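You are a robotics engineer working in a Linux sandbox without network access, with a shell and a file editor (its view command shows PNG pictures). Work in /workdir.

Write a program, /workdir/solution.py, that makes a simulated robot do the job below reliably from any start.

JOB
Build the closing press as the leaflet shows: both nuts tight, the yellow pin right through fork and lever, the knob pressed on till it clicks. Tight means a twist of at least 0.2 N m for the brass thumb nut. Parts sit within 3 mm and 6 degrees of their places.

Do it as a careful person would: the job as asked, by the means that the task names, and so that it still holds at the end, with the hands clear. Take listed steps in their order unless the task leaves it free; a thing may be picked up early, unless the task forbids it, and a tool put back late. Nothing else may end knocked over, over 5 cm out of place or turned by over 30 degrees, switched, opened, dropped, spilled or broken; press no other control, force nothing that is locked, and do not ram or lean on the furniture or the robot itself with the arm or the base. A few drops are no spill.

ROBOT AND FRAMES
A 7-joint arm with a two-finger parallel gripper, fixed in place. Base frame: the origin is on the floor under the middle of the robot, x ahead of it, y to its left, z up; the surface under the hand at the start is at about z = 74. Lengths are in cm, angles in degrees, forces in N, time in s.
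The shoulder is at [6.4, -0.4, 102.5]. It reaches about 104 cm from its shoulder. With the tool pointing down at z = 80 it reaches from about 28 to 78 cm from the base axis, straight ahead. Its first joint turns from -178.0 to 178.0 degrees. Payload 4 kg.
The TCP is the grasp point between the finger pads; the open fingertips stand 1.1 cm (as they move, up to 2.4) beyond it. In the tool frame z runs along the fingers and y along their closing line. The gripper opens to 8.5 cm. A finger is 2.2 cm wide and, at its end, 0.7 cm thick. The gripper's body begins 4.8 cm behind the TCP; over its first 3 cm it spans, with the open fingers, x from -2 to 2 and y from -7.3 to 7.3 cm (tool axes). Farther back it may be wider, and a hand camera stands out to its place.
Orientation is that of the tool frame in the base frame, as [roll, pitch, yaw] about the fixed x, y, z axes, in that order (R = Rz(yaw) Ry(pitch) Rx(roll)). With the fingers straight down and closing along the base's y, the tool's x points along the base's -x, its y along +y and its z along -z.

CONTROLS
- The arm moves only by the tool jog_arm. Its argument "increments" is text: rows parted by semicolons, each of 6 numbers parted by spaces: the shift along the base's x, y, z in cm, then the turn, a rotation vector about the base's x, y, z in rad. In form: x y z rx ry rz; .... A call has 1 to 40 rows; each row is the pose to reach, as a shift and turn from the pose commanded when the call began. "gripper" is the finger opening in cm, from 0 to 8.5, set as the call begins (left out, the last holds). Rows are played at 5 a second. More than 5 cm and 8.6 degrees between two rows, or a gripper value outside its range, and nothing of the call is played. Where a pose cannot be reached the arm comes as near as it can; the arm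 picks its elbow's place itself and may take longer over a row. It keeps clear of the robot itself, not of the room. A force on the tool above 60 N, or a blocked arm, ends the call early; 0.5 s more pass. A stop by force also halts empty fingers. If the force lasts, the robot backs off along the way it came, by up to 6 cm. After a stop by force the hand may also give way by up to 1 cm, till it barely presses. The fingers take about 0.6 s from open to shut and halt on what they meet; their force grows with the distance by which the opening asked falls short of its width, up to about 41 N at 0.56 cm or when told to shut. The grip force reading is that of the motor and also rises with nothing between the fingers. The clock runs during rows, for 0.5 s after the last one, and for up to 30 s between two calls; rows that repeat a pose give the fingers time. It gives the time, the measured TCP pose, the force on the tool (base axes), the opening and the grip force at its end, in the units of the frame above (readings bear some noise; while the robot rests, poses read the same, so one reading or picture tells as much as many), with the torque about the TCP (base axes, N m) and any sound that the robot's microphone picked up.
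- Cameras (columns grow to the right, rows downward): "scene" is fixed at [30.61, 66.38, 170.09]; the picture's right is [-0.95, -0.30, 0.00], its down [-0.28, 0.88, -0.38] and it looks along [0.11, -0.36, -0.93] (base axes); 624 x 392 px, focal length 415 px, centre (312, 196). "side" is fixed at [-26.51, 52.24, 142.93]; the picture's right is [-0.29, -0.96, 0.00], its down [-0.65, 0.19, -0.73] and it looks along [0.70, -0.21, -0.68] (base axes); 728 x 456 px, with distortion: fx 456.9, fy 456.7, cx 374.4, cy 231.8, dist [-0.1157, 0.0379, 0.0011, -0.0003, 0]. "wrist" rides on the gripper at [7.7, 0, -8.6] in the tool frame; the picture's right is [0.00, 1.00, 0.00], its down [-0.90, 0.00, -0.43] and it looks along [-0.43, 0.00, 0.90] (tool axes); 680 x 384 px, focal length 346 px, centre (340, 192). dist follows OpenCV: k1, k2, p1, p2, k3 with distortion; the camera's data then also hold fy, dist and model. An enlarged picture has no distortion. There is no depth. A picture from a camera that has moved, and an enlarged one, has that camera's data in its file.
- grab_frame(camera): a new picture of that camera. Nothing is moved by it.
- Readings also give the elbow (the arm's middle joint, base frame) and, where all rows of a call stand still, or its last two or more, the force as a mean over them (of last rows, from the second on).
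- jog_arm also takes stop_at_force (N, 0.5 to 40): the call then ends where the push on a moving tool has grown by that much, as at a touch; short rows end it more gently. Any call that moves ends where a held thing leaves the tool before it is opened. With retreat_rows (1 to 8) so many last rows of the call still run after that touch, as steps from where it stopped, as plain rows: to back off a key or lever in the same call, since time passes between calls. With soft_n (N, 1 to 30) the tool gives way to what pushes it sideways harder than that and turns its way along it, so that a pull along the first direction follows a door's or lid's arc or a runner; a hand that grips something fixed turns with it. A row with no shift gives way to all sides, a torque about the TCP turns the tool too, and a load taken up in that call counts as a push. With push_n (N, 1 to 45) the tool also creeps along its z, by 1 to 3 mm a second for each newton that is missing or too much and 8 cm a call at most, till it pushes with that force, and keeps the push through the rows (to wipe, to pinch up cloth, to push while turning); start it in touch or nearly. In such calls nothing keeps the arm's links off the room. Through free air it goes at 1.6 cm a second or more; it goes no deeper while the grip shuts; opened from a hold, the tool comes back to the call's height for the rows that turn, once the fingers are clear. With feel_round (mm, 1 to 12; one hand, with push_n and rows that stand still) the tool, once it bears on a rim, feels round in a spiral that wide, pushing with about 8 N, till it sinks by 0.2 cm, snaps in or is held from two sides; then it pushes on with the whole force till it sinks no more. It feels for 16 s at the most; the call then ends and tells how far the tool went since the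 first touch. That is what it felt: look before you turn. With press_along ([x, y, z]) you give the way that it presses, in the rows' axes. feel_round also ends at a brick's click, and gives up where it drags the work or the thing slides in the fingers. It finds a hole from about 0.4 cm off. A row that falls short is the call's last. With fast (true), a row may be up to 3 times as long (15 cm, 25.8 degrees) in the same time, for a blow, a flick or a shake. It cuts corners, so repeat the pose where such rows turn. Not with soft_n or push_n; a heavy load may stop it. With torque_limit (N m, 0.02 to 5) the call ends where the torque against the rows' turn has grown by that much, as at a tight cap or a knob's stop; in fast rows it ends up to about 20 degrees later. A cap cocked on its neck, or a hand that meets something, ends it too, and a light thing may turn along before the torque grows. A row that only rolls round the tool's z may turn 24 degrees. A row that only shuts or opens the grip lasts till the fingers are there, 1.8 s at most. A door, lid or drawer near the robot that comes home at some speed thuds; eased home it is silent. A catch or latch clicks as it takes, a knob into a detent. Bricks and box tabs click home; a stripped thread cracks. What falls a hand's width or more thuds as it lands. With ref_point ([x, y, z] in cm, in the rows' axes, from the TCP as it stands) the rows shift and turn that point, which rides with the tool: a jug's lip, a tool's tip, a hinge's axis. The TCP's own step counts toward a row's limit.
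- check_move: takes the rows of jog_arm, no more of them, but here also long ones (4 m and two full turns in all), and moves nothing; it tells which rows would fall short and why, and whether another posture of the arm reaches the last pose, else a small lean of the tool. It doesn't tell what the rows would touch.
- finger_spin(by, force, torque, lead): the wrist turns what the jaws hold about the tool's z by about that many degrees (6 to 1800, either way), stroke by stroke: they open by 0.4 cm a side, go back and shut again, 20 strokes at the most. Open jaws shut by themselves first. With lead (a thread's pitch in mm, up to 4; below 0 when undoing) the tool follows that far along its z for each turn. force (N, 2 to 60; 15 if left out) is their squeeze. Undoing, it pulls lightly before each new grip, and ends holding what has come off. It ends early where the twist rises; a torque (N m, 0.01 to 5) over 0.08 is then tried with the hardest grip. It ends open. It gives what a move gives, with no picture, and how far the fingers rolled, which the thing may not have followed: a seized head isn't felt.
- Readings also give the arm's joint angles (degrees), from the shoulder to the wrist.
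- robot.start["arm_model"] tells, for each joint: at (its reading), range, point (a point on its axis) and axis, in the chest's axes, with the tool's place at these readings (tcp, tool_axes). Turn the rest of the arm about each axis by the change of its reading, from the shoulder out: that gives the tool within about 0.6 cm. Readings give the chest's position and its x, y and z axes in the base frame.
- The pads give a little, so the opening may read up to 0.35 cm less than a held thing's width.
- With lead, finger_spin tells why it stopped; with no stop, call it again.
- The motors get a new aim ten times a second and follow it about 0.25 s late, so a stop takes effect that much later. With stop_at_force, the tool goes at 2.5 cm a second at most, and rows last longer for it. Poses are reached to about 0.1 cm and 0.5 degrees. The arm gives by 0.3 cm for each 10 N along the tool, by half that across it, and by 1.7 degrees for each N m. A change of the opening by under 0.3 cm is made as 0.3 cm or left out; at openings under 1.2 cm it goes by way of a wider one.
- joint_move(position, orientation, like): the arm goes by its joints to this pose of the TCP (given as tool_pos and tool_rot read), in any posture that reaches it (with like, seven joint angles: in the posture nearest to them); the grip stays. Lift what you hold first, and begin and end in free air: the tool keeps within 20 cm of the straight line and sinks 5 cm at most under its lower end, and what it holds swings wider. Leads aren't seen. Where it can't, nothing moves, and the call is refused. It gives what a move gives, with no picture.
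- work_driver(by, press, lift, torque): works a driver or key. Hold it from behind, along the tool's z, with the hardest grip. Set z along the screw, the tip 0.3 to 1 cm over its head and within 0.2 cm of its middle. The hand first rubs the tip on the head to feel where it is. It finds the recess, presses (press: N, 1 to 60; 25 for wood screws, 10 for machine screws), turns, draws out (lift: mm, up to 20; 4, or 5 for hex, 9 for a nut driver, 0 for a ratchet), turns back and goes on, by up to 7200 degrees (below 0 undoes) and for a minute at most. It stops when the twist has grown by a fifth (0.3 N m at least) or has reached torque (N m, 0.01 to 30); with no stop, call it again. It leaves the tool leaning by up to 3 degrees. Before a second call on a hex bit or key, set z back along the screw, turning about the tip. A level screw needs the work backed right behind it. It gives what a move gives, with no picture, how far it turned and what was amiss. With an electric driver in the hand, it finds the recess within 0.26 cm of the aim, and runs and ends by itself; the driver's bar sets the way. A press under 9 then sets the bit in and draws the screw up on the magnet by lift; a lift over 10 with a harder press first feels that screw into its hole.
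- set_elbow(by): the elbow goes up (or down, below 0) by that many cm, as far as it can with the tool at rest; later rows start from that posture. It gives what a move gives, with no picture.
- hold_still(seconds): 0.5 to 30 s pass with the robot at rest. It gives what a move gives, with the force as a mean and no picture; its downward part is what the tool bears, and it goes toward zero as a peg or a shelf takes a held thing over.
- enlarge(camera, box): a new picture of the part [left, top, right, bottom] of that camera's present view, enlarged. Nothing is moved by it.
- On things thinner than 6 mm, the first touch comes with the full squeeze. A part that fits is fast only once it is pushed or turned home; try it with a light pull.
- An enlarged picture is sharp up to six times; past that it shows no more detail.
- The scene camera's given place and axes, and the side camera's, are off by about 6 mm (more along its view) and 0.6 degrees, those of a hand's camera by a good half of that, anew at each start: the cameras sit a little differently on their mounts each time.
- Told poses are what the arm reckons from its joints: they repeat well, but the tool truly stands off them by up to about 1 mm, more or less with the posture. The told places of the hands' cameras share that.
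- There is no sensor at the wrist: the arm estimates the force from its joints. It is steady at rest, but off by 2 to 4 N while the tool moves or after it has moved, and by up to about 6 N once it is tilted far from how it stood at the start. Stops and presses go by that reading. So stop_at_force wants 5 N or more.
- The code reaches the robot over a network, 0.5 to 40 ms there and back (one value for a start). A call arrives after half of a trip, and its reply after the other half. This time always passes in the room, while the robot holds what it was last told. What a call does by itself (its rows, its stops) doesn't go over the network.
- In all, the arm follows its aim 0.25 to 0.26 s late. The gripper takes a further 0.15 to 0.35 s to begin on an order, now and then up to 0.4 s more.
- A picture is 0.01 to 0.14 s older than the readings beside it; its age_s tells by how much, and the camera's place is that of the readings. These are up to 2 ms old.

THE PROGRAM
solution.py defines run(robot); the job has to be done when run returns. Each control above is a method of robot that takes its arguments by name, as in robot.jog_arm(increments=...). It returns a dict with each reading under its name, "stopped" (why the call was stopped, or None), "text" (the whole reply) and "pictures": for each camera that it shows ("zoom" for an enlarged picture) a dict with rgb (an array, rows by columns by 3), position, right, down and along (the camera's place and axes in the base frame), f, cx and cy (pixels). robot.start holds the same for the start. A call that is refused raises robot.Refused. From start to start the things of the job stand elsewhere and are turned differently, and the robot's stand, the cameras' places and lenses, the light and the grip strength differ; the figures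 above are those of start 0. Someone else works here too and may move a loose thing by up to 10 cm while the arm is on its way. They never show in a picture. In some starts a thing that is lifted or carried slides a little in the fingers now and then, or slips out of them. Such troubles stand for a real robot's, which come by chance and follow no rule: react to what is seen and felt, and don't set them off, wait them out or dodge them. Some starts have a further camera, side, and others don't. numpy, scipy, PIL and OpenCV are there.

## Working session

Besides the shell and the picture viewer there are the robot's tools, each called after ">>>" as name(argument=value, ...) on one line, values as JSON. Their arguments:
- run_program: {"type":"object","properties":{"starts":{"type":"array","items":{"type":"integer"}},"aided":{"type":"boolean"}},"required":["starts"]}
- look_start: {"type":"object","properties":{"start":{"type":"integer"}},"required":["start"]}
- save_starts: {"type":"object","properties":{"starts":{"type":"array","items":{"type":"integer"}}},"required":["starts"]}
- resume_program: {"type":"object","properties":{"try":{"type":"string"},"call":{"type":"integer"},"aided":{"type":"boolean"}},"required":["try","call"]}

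Start 0 reads:
time_s: 0.0
tool_pos: [33.93, 31.08, 105.96]
tool_rot: [179.9, 0.1, 180.0]
wrist_force: [0.0, 0.0, 0.0]
moment: [0.0, 0.0, 0.0]
width: 8.51
grasp_force: 0.1
joint angles: [48.8, 15.0, 1.3, 86.4, -0.3, 78.5, 132.4]
elbow: [13.6, 7.89, 143.12]
chest position: [0.01, -0.0, 102.47]
chest axes: [[1.0, 0.0, 0.0], [0.0, 1.0, 0.0], [0.0, 0.0, 1.0]]
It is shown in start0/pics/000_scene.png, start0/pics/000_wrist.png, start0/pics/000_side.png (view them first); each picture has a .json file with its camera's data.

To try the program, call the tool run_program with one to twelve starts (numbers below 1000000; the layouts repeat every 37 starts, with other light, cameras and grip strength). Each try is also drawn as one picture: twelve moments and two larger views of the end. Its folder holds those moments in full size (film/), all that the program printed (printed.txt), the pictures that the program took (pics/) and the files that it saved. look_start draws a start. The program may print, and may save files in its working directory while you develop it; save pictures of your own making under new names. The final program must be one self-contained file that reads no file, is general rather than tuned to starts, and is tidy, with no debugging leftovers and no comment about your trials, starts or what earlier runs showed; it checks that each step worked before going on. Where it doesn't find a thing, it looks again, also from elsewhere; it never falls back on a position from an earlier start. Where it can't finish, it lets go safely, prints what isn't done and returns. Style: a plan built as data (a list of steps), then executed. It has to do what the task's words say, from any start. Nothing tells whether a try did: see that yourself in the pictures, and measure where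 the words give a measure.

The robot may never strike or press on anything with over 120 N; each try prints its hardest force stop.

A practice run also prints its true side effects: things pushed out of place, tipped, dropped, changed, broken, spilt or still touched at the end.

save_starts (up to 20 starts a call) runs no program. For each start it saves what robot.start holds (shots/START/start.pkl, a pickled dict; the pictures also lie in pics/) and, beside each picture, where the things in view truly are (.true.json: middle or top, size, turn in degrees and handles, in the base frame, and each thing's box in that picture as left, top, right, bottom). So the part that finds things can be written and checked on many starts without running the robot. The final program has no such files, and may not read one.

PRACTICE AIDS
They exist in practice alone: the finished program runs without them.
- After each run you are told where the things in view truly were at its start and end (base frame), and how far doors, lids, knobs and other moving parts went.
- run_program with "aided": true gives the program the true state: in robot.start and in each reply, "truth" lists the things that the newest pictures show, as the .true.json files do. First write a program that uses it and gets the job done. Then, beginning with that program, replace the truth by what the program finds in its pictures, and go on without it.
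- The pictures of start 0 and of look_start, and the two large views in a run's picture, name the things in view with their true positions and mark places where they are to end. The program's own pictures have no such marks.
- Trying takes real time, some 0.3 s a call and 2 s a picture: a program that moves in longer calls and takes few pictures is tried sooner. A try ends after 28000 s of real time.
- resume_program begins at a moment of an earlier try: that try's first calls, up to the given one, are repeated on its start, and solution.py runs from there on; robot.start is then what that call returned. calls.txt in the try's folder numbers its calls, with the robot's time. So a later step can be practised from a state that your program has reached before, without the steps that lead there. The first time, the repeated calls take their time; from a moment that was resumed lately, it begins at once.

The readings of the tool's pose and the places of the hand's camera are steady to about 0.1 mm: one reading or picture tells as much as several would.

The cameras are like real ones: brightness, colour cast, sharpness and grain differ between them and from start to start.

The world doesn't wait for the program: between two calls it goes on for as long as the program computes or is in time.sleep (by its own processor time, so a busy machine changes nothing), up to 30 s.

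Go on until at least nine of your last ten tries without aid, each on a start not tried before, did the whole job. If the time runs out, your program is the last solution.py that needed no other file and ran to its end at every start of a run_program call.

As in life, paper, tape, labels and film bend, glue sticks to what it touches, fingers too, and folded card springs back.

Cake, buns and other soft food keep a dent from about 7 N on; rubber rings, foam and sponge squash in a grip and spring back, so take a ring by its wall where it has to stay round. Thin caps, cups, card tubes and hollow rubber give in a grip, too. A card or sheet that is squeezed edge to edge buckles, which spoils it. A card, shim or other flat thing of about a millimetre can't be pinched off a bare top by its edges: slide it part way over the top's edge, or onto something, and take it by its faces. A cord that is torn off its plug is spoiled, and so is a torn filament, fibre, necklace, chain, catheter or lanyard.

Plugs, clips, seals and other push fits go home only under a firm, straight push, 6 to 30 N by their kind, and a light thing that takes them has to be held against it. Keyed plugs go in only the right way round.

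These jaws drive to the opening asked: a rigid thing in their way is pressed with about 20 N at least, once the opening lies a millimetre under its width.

```bash
cd /workdir; ls -laR . | head -50; cat start0/pics/*.json; nproc; free -g; python3 -c "import sys; print(sys.version)"; pip list 2>/dev/null
```

```text
.:
total 16
drwxr-xr-x  4 agent agent 4096 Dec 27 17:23 .
drwxr-xr-x 22 root  root  4096 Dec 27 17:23 ..
drwxr-xr-x  2 agent agent 4096 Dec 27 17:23 pics
drwxr-xr-x  3 agent agent 4096 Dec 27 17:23 start0

./pics:
total 8
drwxr-xr-x 2 agent agent 4096 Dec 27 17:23 .
drwxr-xr-x 4 agent agent 4096 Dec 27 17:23 ..

./start0:
total 12
drwxr-xr-x 3 agent agent 4096 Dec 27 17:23 .
drwxr-xr-x 4 agent agent 4096 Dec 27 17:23 ..
drwxr-xr-x 2 agent agent 4096 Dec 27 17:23 pics

./start0/pics:
total 1360
drwxr-xr-x 2 agent agent   4096 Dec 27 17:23 .
drwxr-xr-x 3 agent agent   4096 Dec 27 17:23 ..
-rw-r--r-- 1 agent agent    195 Jan  1  1970 000_scene.json
-rw-r--r-- 1 agent agent 424943 Jan  1  1970 000_scene.png
-rw-r--r-- 1 agent agent    276 Jan  1  1970 000_side.json
-rw-r--r-- 1 agent agent 548184 Jan  1  1970 000_side.png
-rw-r--r-- 1 agent agent    192 Jan  1  1970 000_wrist.json
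-rw-r--r-- 1 agent agent 395114 Jan  1  1970 000_wrist.png
{"position": [30.61, 66.38, 170.09], "right": [-0.9535, -0.3013, 0.0], "down": [-0.2791, 0.8834, -0.3765], "along": [0.1134, -0.359, -0.9264], "f": 415.4, "cx": 312.0, "cy": 196.0, "age_s": 0.09}{"position": [-26.51, 52.24, 142.93], "right": [-0.2872, -0.9579, 0.0], "down": [-0.6497, 0.1948, -0.7348], "along": [0.7038, -0.211, -0.6783], "f": 456.9, "cx": 374.4, "cy": 231.8, "fy": 456.7, "dist": [-0.1157, 0.0379, 0.0011, -0.0003, 0], "model": "radial", "age_s": 0.108}{"position": [26.24, 31.08, 114.5], "right": [0.0005, 1.0, 0.0012], "down": [0.9015, -0.0009, 0.4327], "along": [0.4327, 0.0009, -0.9015], "f": 346.1, "cx": 340.0, "cy": 192.0, "age_s": 0.093}2
               total        used        free      shared  buff/cache   available
Mem:               3           0           3           0           0           3
Swap:              0           0           0
3.13.15 (main, Aug  5 2026, 12:25:43) [GCC 15.3.0]
```

View /workdir/start0/pics/000_scene.png

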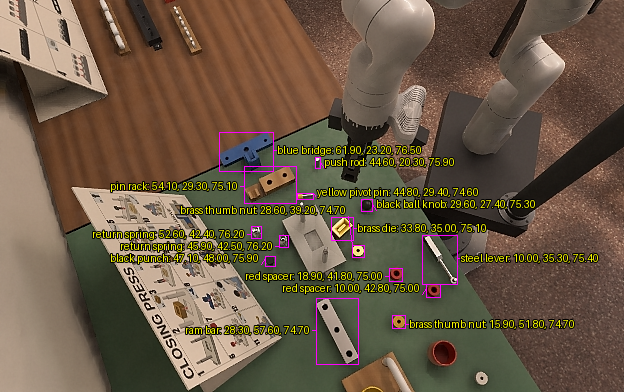

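View /workdir/start0/pics/000_wrist.png

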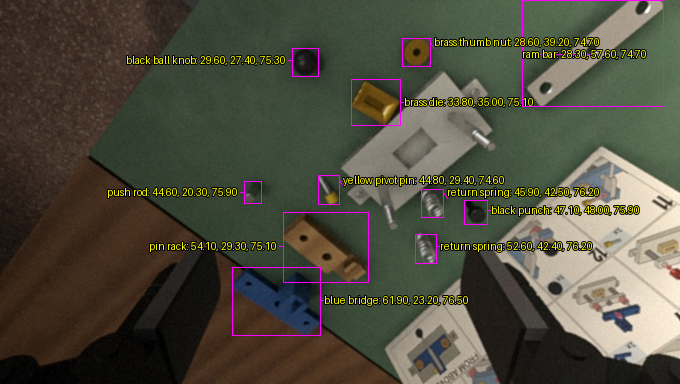

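View /workdir/start0/pics/000_side.png

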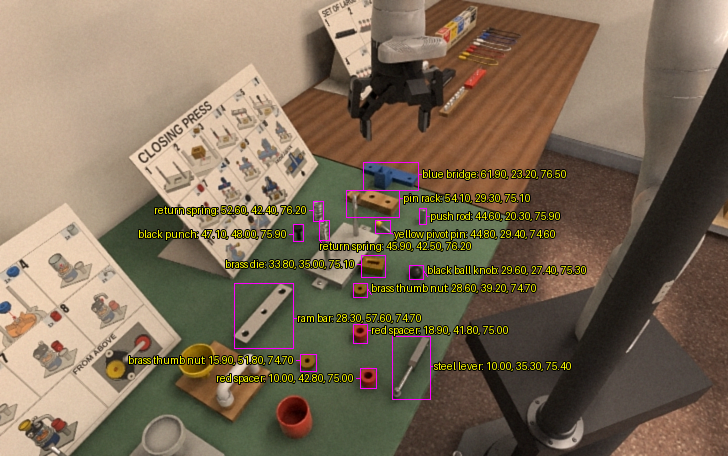

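>>> save_starts(starts=[0,1,2,3,4,5,6,7,8,9,10,11,12,13,14,15,16,17,18,19])

```text
shots/0: start.pkl, pics/000_scene.true.json, pics/000_wrist.true.json, pics/000_side.true.json
shots/1: start.pkl, pics/000_scene.true.json, pics/000_wrist.true.json, pics/000_side.true.json
shots/2: start.pkl, pics/000_scene.true.json, pics/000_wrist.true.json, pics/000_side.true.json
shots/3: start.pkl, pics/000_scene.true.json, pics/000_wrist.true.json, pics/000_side.true.json
shots/4: start.pkl, pics/000_scene.true.json, pics/000_wrist.true.json, pics/000_side.true.json
shots/5: start.pkl, pics/000_scene.true.json, pics/000_wrist.true.json, pics/000_side.true.json
shots/6: start.pkl, pics/000_scene.true.json, pics/000_wrist.true.json, pics/000_side.true.json
shots/7: start.pkl, pics/000_scene.true.json, pics/000_wrist.true.json, pics/000_side.true.json
shots/8: start.pkl, pics/000_scene.true.json, pics/000_wrist.true.json, pics/000_side.true.json
shots/9: start.pkl, pics/000_scene.true.json, pics/000_wrist.true.json, pics/000_side.true.json
shots/10: start.pkl, pics/000_scene.true.json, pics/000_wrist.true.json, pics/000_side.true.json
shots/11: start.pkl, pics/000_scene.true.json, pics/000_wrist.true.json, pics/000_side.true.json
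shots/12: start.pkl, pics/000_scene.true.json, pics/000_wrist.true.json, pics/000_side.true.json
shots/13: start.pkl, pics/000_scene.true.json, pics/000_wrist.true.json, pics/000_side.true.json
shots/14: start.pkl, pics/000_scene.true.json, pics/000_wrist.true.json, pics/000_side.true.json
shots/15: start.pkl, pics/000_scene.true.json, pics/000_wrist.true.json, pics/000_side.true.json
shots/16: start.pkl, pics/000_scene.true.json, pics/000_wrist.true.json, pics/000_side.true.json
shots/17: start.pkl, pics/000_scene.true.json, pics/000_wrist.true.json, pics/000_side.true.json
shots/18: start.pkl, pics/000_scene.true.json, pics/000_wrist.true.json, pics/000_side.true.json
shots/19: start.pkl, pics/000_scene.true.json, pics/000_wrist.true.json, pics/000_side.true.json
```

```bash
cd /workdir; ls -R shots | head -40; cat shots/0/pics/*scene.true.json; python3 -c "
import pickle
d=pickle.load(open('shots/0/start.pkl','rb'))
for k,v in d.items():
    if k=='pictures':
        for c,p in v.items(): print(c,{a:(b if a!='rgb' else b.shape) for a,b in p.items()})
    else: print(k,repr(v))
import numpy,scipy,cv2,PIL
print(numpy.__version__,scipy.__version__,cv2.__version__,PIL.__version__)
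"
```

```text
shots:
0
1
10
11
12
13
14
15
16
17
18
19
2
3
4
5
6
7
8
9

shots/0:
pics
start.pkl

shots/0/pics:
000_scene.json
000_scene.png
000_scene.true.json
000_side.json
000_side.png
000_side.true.json
000_wrist.json
000_wrist.png
000_wrist.true.json

shots/1:
pics
start.pkl
{"time_s": 0.0, "things": [{"name": "brass die", "centre": [33.8, 35.0, 75.1], "size": [4.4, 3.0, 2.2], "yaw": 61.0, "tilt": 0, "foot_top_z": [74.0, 76.2], "box": [331, 217, 353, 240]}, {"name": "ram bar", "centre": [28.3, 57.6, 74.7], "size": [14.0, 3.0, 1.4], "yaw": -45.0, "tilt": 0, "foot_top_z": [74.0, 75.4], "box": [316, 298, 358, 364]}, {"name": "black punch", "centre": [47.1, 48.0, 75.9], "size": [2.0, 2.0, 3.8], "yaw": 39.0, "tilt": 0, "foot_top_z": [74.0, 77.8], "box": [265, 256, 275, 266]}, {"name": "blue bridge", "centre": [61.9, 23.2, 76.5], "size": [14.0, 7.7, 5.0], "yaw": 46.0, "tilt": 0, "foot_top_z": [74.0, 79.0], "box": [219, 132, 273, 171]}, {"name": "push rod", "centre": [44.6, 20.3, 75.9], "size": [1.2, 1.2, 3.9], "yaw": 92.0, "tilt": 0, "foot_top_z": [74.0, 77.9], "box": [315, 157, 320, 168]}, {"name": "steel lever", "centre": [10.0, 35.3, 75.4], "size": [1.4, 12.5, 2.7], "yaw": -135.0, "tilt": 0, "foot_top_z": [74.0, 76.7], "box": [422, 235, 457, 284]}, {"name": "yellow pivot pin", "centre": [44.8, 29.4, 74.6], "size": [3.8, 1.4, 1.4], "yaw": 29.0, "tilt": 7, "foot_top_z": [73.7, 75.5], "box": [297, 193, 313, 199]}, {"name": "return spring", "centre": [45.9, 42.5, 76.2], "size": [1.8, 1.8, 4.5], "yaw": -8.0, "tilt": 0, "foot_top_z": [74.0, 78.5], "box": [279, 235, 288, 247]}, {"name": "red spacer", "centre": [18.9, 41.8, 75.0], "size": [2.6, 2.5, 2.1], "yaw": -44.0, "tilt": 0, "foot_top_z": [74.0, 76.1], "box": [389, 268, 402, 281]}, {"name": "return spring", "centre": [52.6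, 42.4, 76.2], "size": [1.8, 1.8, 4.5], "yaw": 40.0, "tilt": 0, "foot_top_z": [74.0, 78.5], "box": [251, 226, 261, 238]}, {"name": "red spacer", "centre": [10.0, 42.8, 75.0], "size": [2.6, 2.5, 2.1], "yaw": 32.0, "tilt": 0, "foot_top_z": [74.0, 76.1], "box": [426, 284, 440, 297]}, {"name": "black ball knob", "centre": [29.6, 27.4, 75.3], "size": [2.8, 2.7, 2.5], "yaw": -114.0, "tilt": 0, "foot_top_z": [74.0, 76.5], "box": [361, 199, 372, 211]}, {"name": "brass thumb nut", "centre": [15.9, 51.8, 74.7], "size": [2.7, 2.6, 1.5], "yaw": 32.0, "tilt": 0, "foot_top_z": [74.0, 75.5], "box": [392, 315, 405, 328]}, {"name": "brass thumb nut", "centre": [28.6, 39.2, 74.7], "size": [2.7, 2.6, 1.5], "yaw": 34.0, "tilt": 0, "foot_top_z": [74.0, 75.5], "box": [352, 245, 364, 257]}, {"name": "pin rack", "centre": [54.1, 29.3, 75.1], "size": [4.0, 12.4, 2.3], "yaw": -45.0, "tilt": 0, "foot_top_z": [74.0, 76.3], "box": [244, 166, 296, 203]}]}stopped None
text 'time_s: 0.0\ntool_pos: [33.93, 31.08, 105.96]\ntool_rot: [179.9, 0.1, 180.0]\nwrist_force: [0.0, 0.0, 0.0]\nmoment: [0.0, 0.0, 0.0]\nwidth: 8.51\ngrasp_force: 0.1\njoint angles: [48.8, 15.0, 1.3, 86.4, -0.3, 78.5, 132.4]\nelbow: [13.6, 7.89, 143.12]\nchest position: [0.01, -0.0, 102.47]\nchest axes: [[1.0, 0.0, 0.0], [0.0, 1.0, 0.0], [0.0, 0.0, 1.0]]'
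time_s 0.0
tool_pos [33.93, 31.08, 105.96]
tool_rot [179.9, 0.1, 180.0]
wrist_force [0.0, 0.0, 0.0]
moment [0.0, 0.0, 0.0]
width 8.51
grasp_force 0.1
joint angles [48.8, 15.0, 1.3, 86.4, -0.3, 78.5, 132.4]
elbow [13.6, 7.89, 143.12]
chest position [0.01, -0.0, 102.47]
chest axes [[1.0, 0.0, 0.0], [0.0, 1.0, 0.0], [0.0, 0.0, 1.0]]
scene {'position': array([ 30.61,  66.38, 170.09]), 'right': array([-0.9535, -0.3013,  0.    ]), 'down': array([-0.2791,  0.8834, -0.3765]), 'along': array([ 0.1134, -0.359 , -0.9264]), 'f': 415.4, 'cx': 312.0, 'cy': 196.0, 'age_s': 0.09, 'rgb': (392, 624, 3)}
wrist {'position': array([ 26.24,  31.08, 114.5 ]), 'right': array([5.0e-04, 1.0e+00, 1.2e-03]), 'down': array([ 9.015e-01, -9.000e-04,  4.327e-01]), 'along': array([ 4.327e-01,  9.000e-04, -9.015e-01]), 'f': 346.1, 'cx': 340.0, 'cy': 192.0, 'age_s': 0.093, 'rgb': (384, 680, 3)}
side {'position': array([-26.51,  52.24, 142.93]), 'right': array([-0.2872, -0.9579,  0.    ]), 'down': array([-0.6497,  0.1948, -0.7348]), 'along': array([ 0.7038, -0.211 , -0.6783]), 'f': 456.9, 'cx': 374.4, 'cy': 231.8, 'fy': 456.7, 'dist': array([-0.1157,  0.0379,  0.0011, -0.0003,  0.    ]), 'model': 'radial', 'age_s': 0.108, 'rgb': (456, 728, 3)}
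arm_model {'at': [48.81, 15.0, 1.26, 86.39, -0.34, 78.51, 132.43], 'range': [[-175.0, 175.0], [-126.0, 126.0], [-175.0, 175.0], [2.0, 145.0], [-175.0, 175.0], [-117.0, 117.0], [-175.0, 175.0]], 'point': [[6.0, 0.0, -12.84], [6.4, -0.35, 0.0], [10.47, 3.32, 20.32], [13.59, 7.85, 40.64], [26.91, 23.35, 36.52], [33.91, 31.03, 34.43], [33.92, 31.06, 17.68]], 'axis': [[0.0, 0.0, 1.0], [-0.7526, 0.6585, 0.0], [-0.1705, -0.1948, -0.9659], [-0.7384, 0.6744, -0.0057], [-0.6619, -0.7231, 0.1975], [-0.7376, 0.6753, 0.0001], [-0.0011, -0.0013, 1.0]], 'slides': [False, False, False, False, False, False, False], 'tcp': [33.93, 31.08, 3.48], 'tool_axes': [[-1.0, 0.0008, -0.0011], [0.0008, 1.0, 0.0013], [0.0011, 0.0013, -1.0]]}
2.3.5 1.16.1 4.12.0 12.3.0
```

>>> save_starts(starts=[20,21,22,23,24,25,26,27,28,29,30,31,32,33,34,35,36])

```text
shots/20: start.pkl, pics/000_scene.true.json, pics/000_wrist.true.json, pics/000_side.true.json
shots/21: start.pkl, pics/000_scene.true.json, pics/000_wrist.true.json, pics/000_side.true.json
shots/22: start.pkl, pics/000_scene.true.json, pics/000_wrist.true.json, pics/000_side.true.json
shots/23: start.pkl, pics/000_scene.true.json, pics/000_wrist.true.json, pics/000_side.true.json
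shots/24: start.pkl, pics/000_scene.true.json, pics/000_wrist.true.json, pics/000_side.true.json
shots/25: start.pkl, pics/000_scene.true.json, pics/000_wrist.true.json, pics/000_side.true.json
shots/26: start.pkl, pics/000_scene.true.json, pics/000_wrist.true.json, pics/000_side.true.json
shots/27: start.pkl, pics/000_scene.true.json, pics/000_wrist.true.json, pics/000_side.true.json
shots/28: start.pkl, pics/000_scene.true.json, pics/000_wrist.true.json, pics/000_side.true.json
shots/29: start.pkl, pics/000_scene.true.json, pics/000_wrist.true.json, pics/000_side.true.json
shots/30: start.pkl, pics/000_scene.true.json, pics/000_wrist.true.json, pics/000_side.true.json
shots/31: start.pkl, pics/000_scene.true.json, pics/000_wrist.true.json, pics/000_side.true.json
shots/32: start.pkl, pics/000_scene.true.json, pics/000_wrist.true.json, pics/000_side.true.json
shots/33: start.pkl, pics/000_scene.true.json, pics/000_wrist.true.json, pics/000_side.true.json
shots/34: start.pkl, pics/000_scene.true.json, pics/000_wrist.true.json, pics/000_side.true.json
shots/35: start.pkl, pics/000_scene.true.json, pics/000_wrist.true.json, pics/000_side.true.json
shots/36: start.pkl, pics/000_scene.true.json, pics/000_wrist.true.json, pics/000_side.true.json
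```

```bash
cd /workdir; mkdir -p v; cat > mont.py <<'E'
import sys,cv2,numpy as np
def mont(files,cols,out,scale=1,labels=None):
    ims=[cv2.imread(f) if isinstance(f,str) else f for f in files]
    h=max(i.shape[0] for i in ims);w=max(i.shape[1] for i in ims)
    rows=(len(ims)+cols-1)//cols
    M=np.zeros((rows*h,cols*w,3),np.uint8)
    for k,i in enumerate(ims):
        i=i.copy()
        if labels: cv2.putText(i,str(labels[k]),(4,16),0,0.55,(0,255,255),1)
        M[k//cols*h:k//cols*h+i.shape[0],k%cols*w:k%cols*w+i.shape[1]]=i
    if scale!=1: M=cv2.resize(M,None,fx=scale,fy=scale,interpolation=cv2.INTER_AREA if scale<1 else cv2.INTER_CUBIC)
    cv2.imwrite(out,M)
if __name__=='__main__':
    mont(sys.argv[4:],int(sys.argv[2]),sys.argv[1],float(sys.argv[3]),[f.split('/')[-1] for f in sys.argv[4:]])
E
python3 -c "
from mont import mont
mont([f'shots/{i}/pics/000_scene.png' for i in range(9)],3,'v/a.png',1,list(range(9)))
mont([f'shots/{i}/pics/000_wrist.png' for i in range(9)],3,'v/b.png',1,list(range(9)))
"
```

```text
(no output)
```

View /workdir/v/a.png

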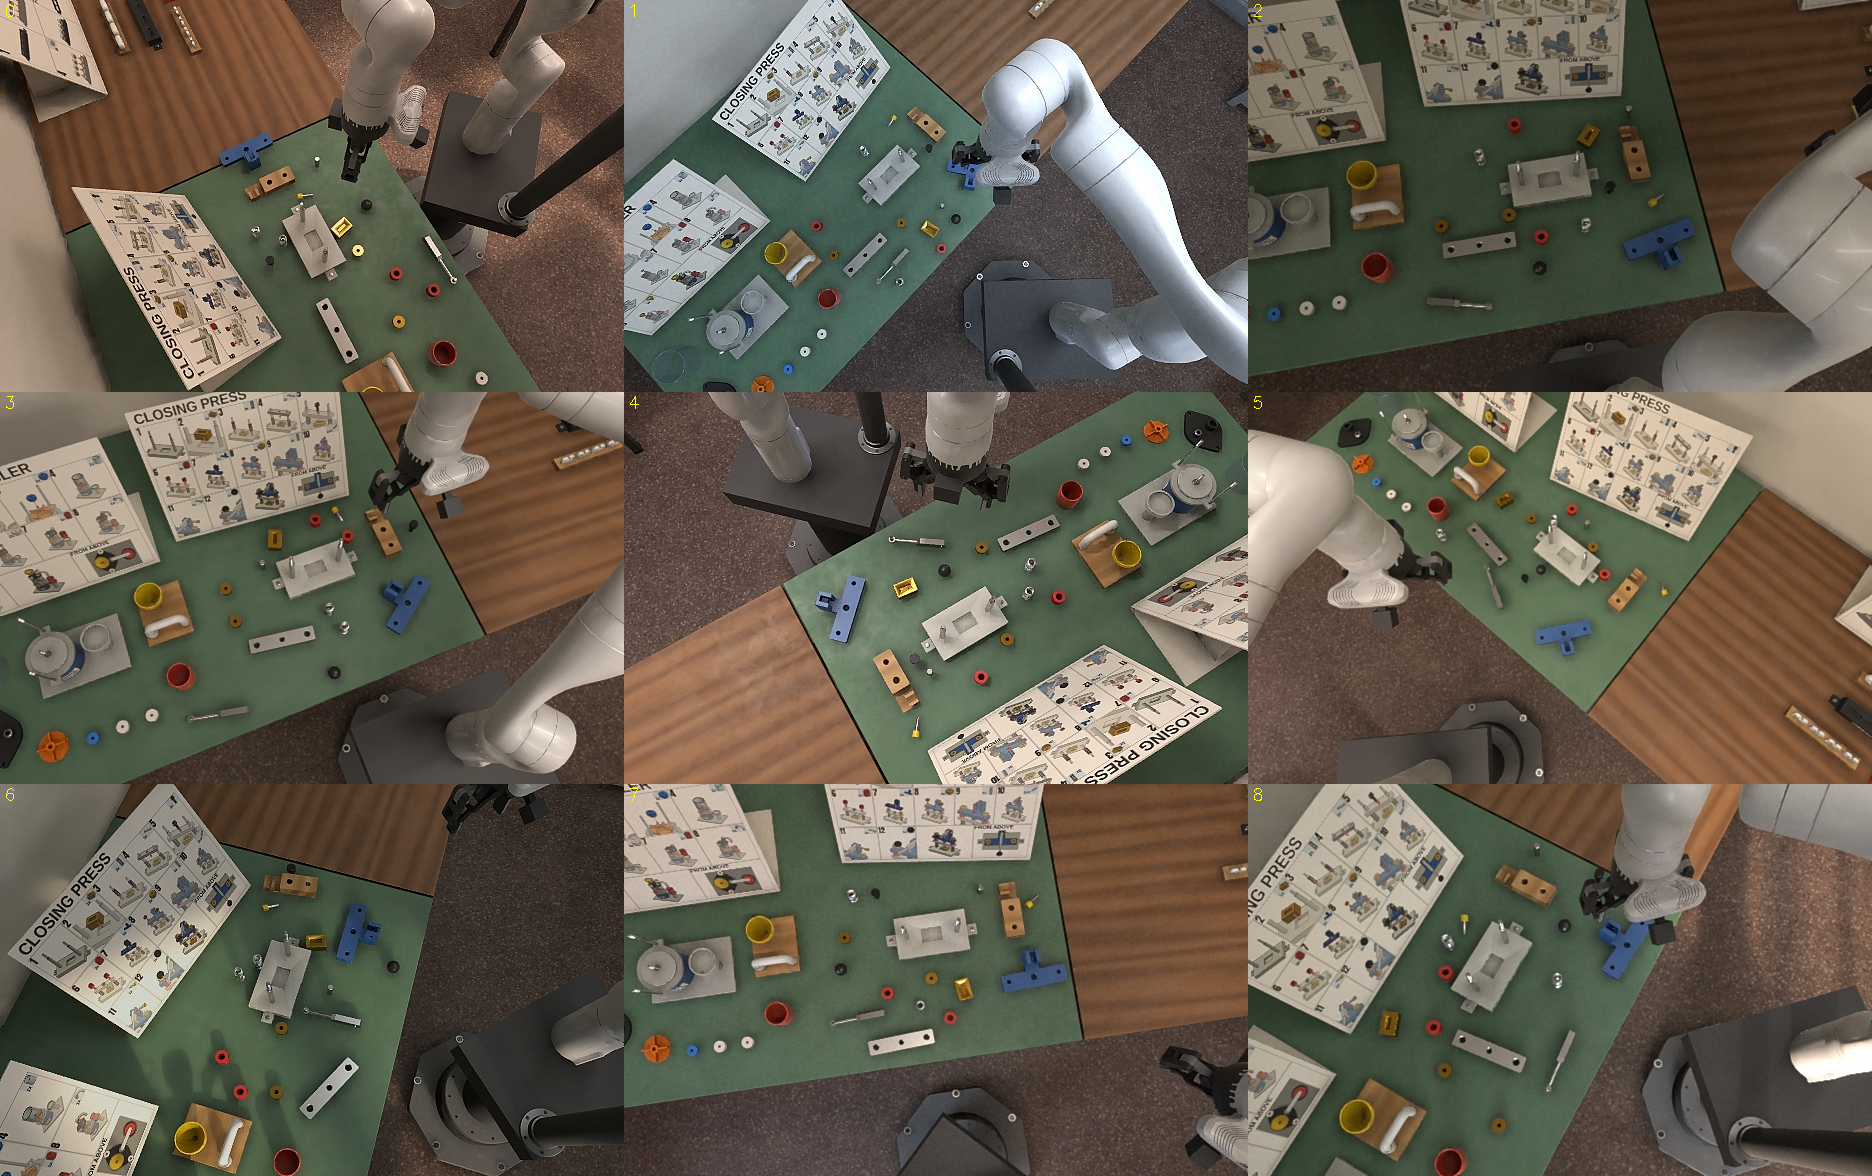

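View /workdir/v/b.png

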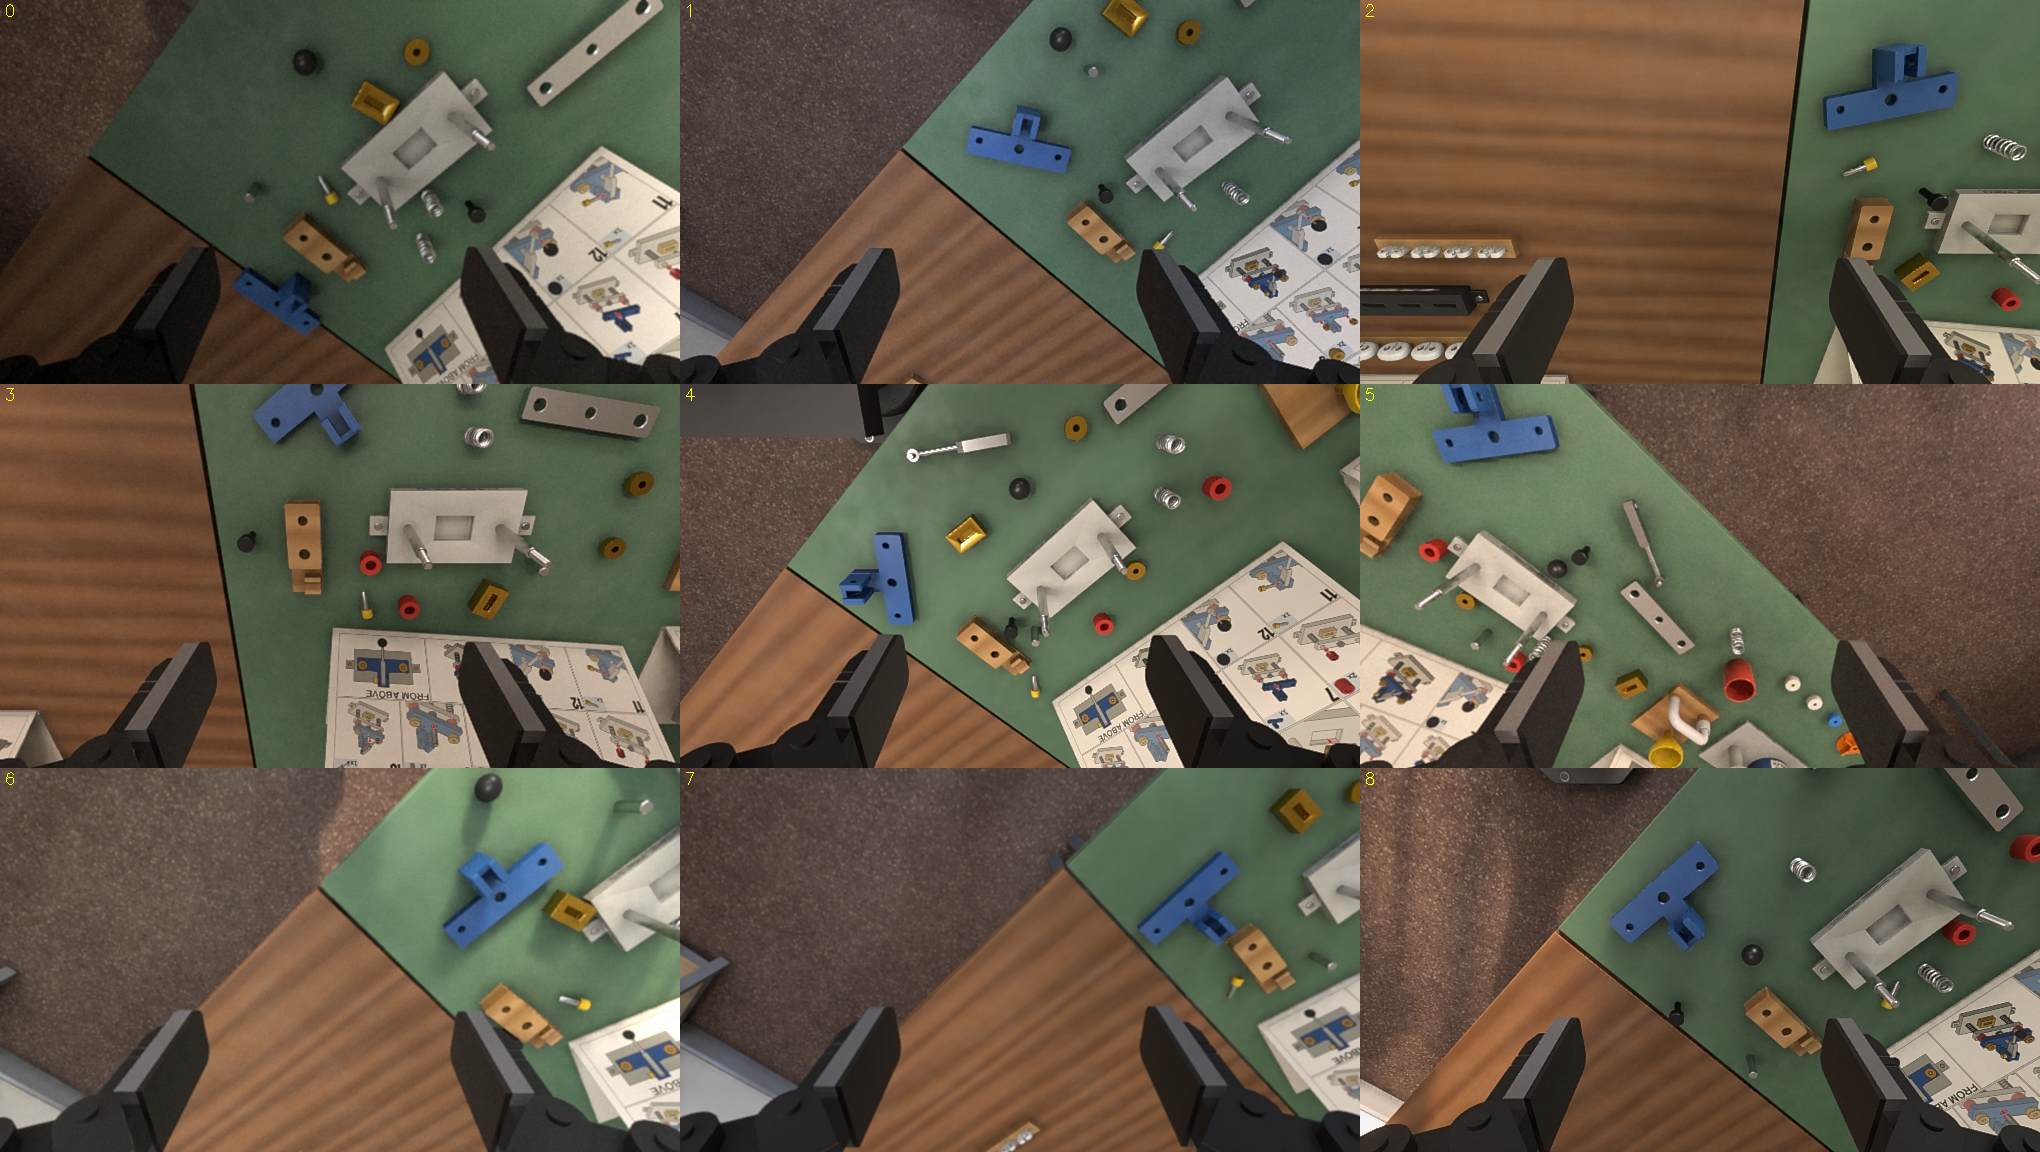

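```bash
cd /workdir; cat > solution.py <<'E'
import numpy as np
from scipy.spatial.transform import Rotation as Rot
def run(robot):
    print([ (t['name'],t) for t in robot.start.get('truth',[])][:3] if isinstance(robot.start.get('truth'),list) else robot.start.get('truth'))
    r=robot.enlarge(camera='scene',box=[120,0,360,150])
    print(r['text'])
    print({k:v for k,v in r['pictures']['zoom'].items() if k!='rgb'}, r['pictures']['zoom']['rgb'].shape)
    # wrist camera square to the leaflet
    s=robot.start
    r=robot.joint_move(position=[30,-3,106],orientation=[180,0,180])
    print(r['text'])
    r=robot.grab_frame(camera='wrist')
    print(r['text'])
E
python3 -c "
import pickle,json
for i in range(37):
    d=pickle.load(open(f'shots/{i}/start.pkl','rb'))
    T={}
    for c in d['pictures']:
        for t in json.load(open(f'shots/{i}/pics/000_{c}.true.json'))['things']:
            T[(t['name'],tuple(t['centre']))]=t
    print(i,d['tool_pos'],d['tool_rot'],d['chest position'],list(d['pictures']),len(T),[ (t['centre'],t['yaw']) for t in T.values() if t['name']=='pin rack'], d['pictures']['wrist']['f'],d['pictures']['wrist']['rgb'].shape, 'dist' in d['pictures']['wrist'],'dist' in d['pictures']['scene'])
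"
```

```text
0 [33.93, 31.08, 105.96] [179.9, 0.1, 180.0] [0.01, -0.0, 102.47] ['scene', 'wrist', 'side'] 15 [([54.1, 29.3, 75.1], -45.0)] 346.1 (384, 680, 3) False False
1 [39.57, 23.9, 111.82] [180.0, 0.0, 180.0] [0.01, -0.01, 102.49] ['scene', 'wrist', 'side'] 15 [([61.2, 36.4, 75.1], -45.0)] 346.1 (384, 680, 3) False False
2 [34.89, -34.59, 106.54] [180.0, 0.0, -180.0] [-0.01, -0.0, 102.48] ['scene', 'wrist', 'side'] 15 [([54.0, -12.5, 75.1], -90.0)] 346.1 (384, 680, 3) False False
3 [45.94, 1.92, 107.16] [-179.9, 0.1, 180.0] [0.01, -0.01, 102.49] ['scene', 'wrist', 'side'] 16 [([54.0, -2.5, 75.1], -90.0)] 346.1 (384, 680, 3) False False
4 [21.23, 40.43, 110.31] [180.0, 0.1, -179.8] [-0.0, 0.01, 102.49] ['scene', 'wrist', 'side'] 15 [([47.0, 36.4, 75.1], -45.0)] 346.1 (384, 680, 3) False False
5 [41.97, -8.29, 111.2] [180.0, 0.0, -180.0] [0.02, -0.0, 102.48] ['scene', 'wrist', 'side'] 14 [] 346.1 (384, 680, 3) False False
6 [45.03, 9.26, 106.07] [180.0, 0.0, -179.9] [-0.0, -0.02, 102.49] ['scene', 'wrist', 'side'] 15 [([65.7, 34.7, 75.1], -38.0)] 346.1 (384, 680, 3) False False
7 [45.94, 0.95, 112.07] [180.0, 0.0, -180.0] [-0.0, 0.02, 102.48] ['scene', 'wrist', 'side'] 14 [] 346.1 (384, 680, 3) False False
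8 [33.18, 31.74, 105.43] [-179.9, 0.0, 180.0] [0.01, 0.01, 102.5] ['scene', 'wrist', 'side'] 15 [([54.1, 43.5, 75.1], -45.0)] 346.1 (384, 680, 3) False False
9 [45.33, 7.72, 110.15] [-180.0, 0.0, 180.0] [0.01, 0.0, 102.49] ['scene', 'wrist', 'side'] 15 [([57.6, 32.9, 75.1], -45.0)] 346.1 (384, 680, 3) False False
10 [28.2, 36.38, 106.83] [179.9, 0.1, -179.8] [0.01, -0.01, 102.47] ['scene', 'wrist', 'side'] 16 [] 346.1 (384, 680, 3) False False
11 [39.88, -22.9, 112.14] [180.0, 0.0, -180.0] [0.0, 0.01, 102.49] ['scene', 'wrist', 'side'] 15 [([54.0, -17.5, 75.1], -90.0)] 346.1 (384, 680, 3) False False
12 [12.87, 35.35, 112.02] [180.0, 0.0, -179.9] [-0.01, -0.01, 102.49] ['scene', 'wrist', 'side'] 16 [] 346.1 (384, 680, 3) False False
13 [45.69, -5.49, 107.43] [-179.9, 0.1, 180.0] [0.0, 0.02, 102.48] ['scene', 'wrist', 'side'] 16 [([54.0, -22.5, 75.1], -90.0)] 346.1 (384, 680, 3) False False
14 [42.21, 18.09, 105.88] [-180.0, -0.1, -179.9] [-0.01, 0.0, 102.47] ['scene', 'wrist', 'side'] 15 [([57.6, 40.0, 75.1], -45.0)] 346.1 (384, 680, 3) False False
15 [7.44, 43.69, 110.26] [-180.0, -0.1, 180.0] [-0.01, 0.02, 102.48] ['scene', 'wrist', 'side'] 16 [] 346.1 (384, 680, 3) False False
16 [46.51, -1.65, 109.17] [179.9, 0.0, 179.9] [-0.01, -0.0, 102.47] ['scene', 'wrist', 'side'] 15 [([69.0, -7.5, 75.1], -90.0)] 346.1 (384, 680, 3) False False
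17 [18.46, 41.98, 107.88] [180.0, 0.0, 180.0] [-0.01, 0.01, 102.48] ['scene', 'wrist', 'side'] 16 [] 346.1 (384, 680, 3) False False
18 [19.28, 41.75, 108.52] [-180.0, 0.0, -179.9] [-0.01, -0.01, 102.49] ['scene', 'wrist', 'side'] 15 [([47.2, 37.2, 75.1], -29.0)] 346.1 (384, 680, 3) False False
19 [21.55, 40.58, 108.73] [179.9, -0.1, 180.0] [0.02, -0.01, 102.48] ['scene', 'wrist', 'side'] 16 [] 346.1 (384, 680, 3) False False
20 [1.52, 37.58, 106.48] [180.0, 0.0, -180.0] [0.01, -0.01, 102.49] ['scene', 'wrist', 'side'] 16 [] 346.1 (384, 680, 3) False False
21 [24.79, 34.22, 109.11] [180.0, 0.0, 180.0] [0.0, 0.0, 102.49] ['scene', 'wrist', 'side'] 15 [([43.5, 40.0, 75.1], -45.0)] 346.1 (384, 680, 3) False False
22 [45.44, 22.8, 105.99] [180.0, 0.0, -179.9] [0.0, 0.01, 102.48] ['scene', 'wrist', 'side'] 15 [([64.7, 32.9, 75.1], -45.0)] 346.1 (384, 680, 3) False False
23 [43.35, 0.39, 108.24] [-180.0, 0.0, 180.0] [0.0, 0.0, 102.47] ['scene', 'wrist', 'side'] 14 [] 346.1 (384, 680, 3) False False
24 [29.47, -35.36, 104.64] [180.0, 0.1, 180.0] [-0.0, -0.0, 102.48] ['scene', 'wrist', 'side'] 16 [([29.4, -47.0, 75.1], -135.0)] 346.1 (384, 680, 3) False False
25 [36.27, 10.01, 114.29] [-179.9, -0.1, -179.9] [-0.01, -0.0, 102.47] ['scene', 'wrist', 'side'] 14 [] 346.1 (384, 680, 3) False False
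26 [3.0, 37.47, 106.88] [-180.0, 0.0, -180.0] [-0.02, -0.01, 102.47] ['scene', 'wrist', 'side'] 16 [] 346.1 (384, 680, 3) False False
27 [40.13, 17.08, 113.49] [180.0, 0.0, 180.0] [-0.02, -0.01, 102.47] ['scene', 'wrist', 'side'] 15 [([54.0, -2.5, 75.1], -90.0)] 346.1 (384, 680, 3) False False
28 [18.26, 42.25, 107.66] [180.0, 0.0, -180.0] [-0.0, -0.01, 102.48] ['scene', 'wrist', 'side'] 16 [] 346.1 (384, 680, 3) False False
29 [30.5, 36.0, 108.41] [179.9, -0.1, 179.9] [0.01, 0.0, 102.46] ['scene', 'wrist', 'side'] 15 [([50.6, 40.0, 75.1], -45.0)] 346.1 (384, 680, 3) False False
30 [17.99, 40.05, 104.78] [180.0, 0.0, -179.9] [-0.02, -0.0, 102.47] ['scene', 'wrist', 'side'] 16 [] 346.1 (384, 680, 3) False False
31 [15.81, 34.13, 109.57] [180.0, 0.0, -179.9] [-0.01, -0.01, 102.48] ['scene', 'wrist', 'side'] 16 [] 346.1 (384, 680, 3) False False
32 [45.58, 5.91, 105.51] [-179.9, 0.1, -179.9] [0.01, 0.01, 102.48] ['scene', 'wrist', 'side'] 15 [([54.1, 29.4, 75.1], -45.0)] 346.1 (384, 680, 3) False False
33 [46.24, 5.72, 108.06] [-180.0, 0.0, 180.0] [-0.01, -0.0, 102.47] ['scene', 'wrist', 'side'] 16 [] 346.1 (384, 680, 3) False False
34 [42.67, -17.07, 113.18] [180.0, 0.0, -180.0] [0.0, -0.01, 102.48] ['scene', 'wrist', 'side'] 15 [([54.0, -17.5, 75.1], -90.0)] 346.1 (384, 680, 3) False False
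35 [43.2, 15.79, 112.31] [-180.0, 0.0, 180.0] [0.02, 0.0, 102.47] ['scene', 'wrist', 'side'] 15 [([50.5, 32.9, 75.1], -45.0)] 346.1 (384, 680, 3) False False
36 [40.73, 12.81, 103.79] [-180.0, 0.0, -179.9] [-0.01, 0.0, 102.49] ['scene', 'wrist', 'side'] 15 [([50.5, 40.0, 75.1], -45.0)] 346.1 (384, 680, 3) False False
```

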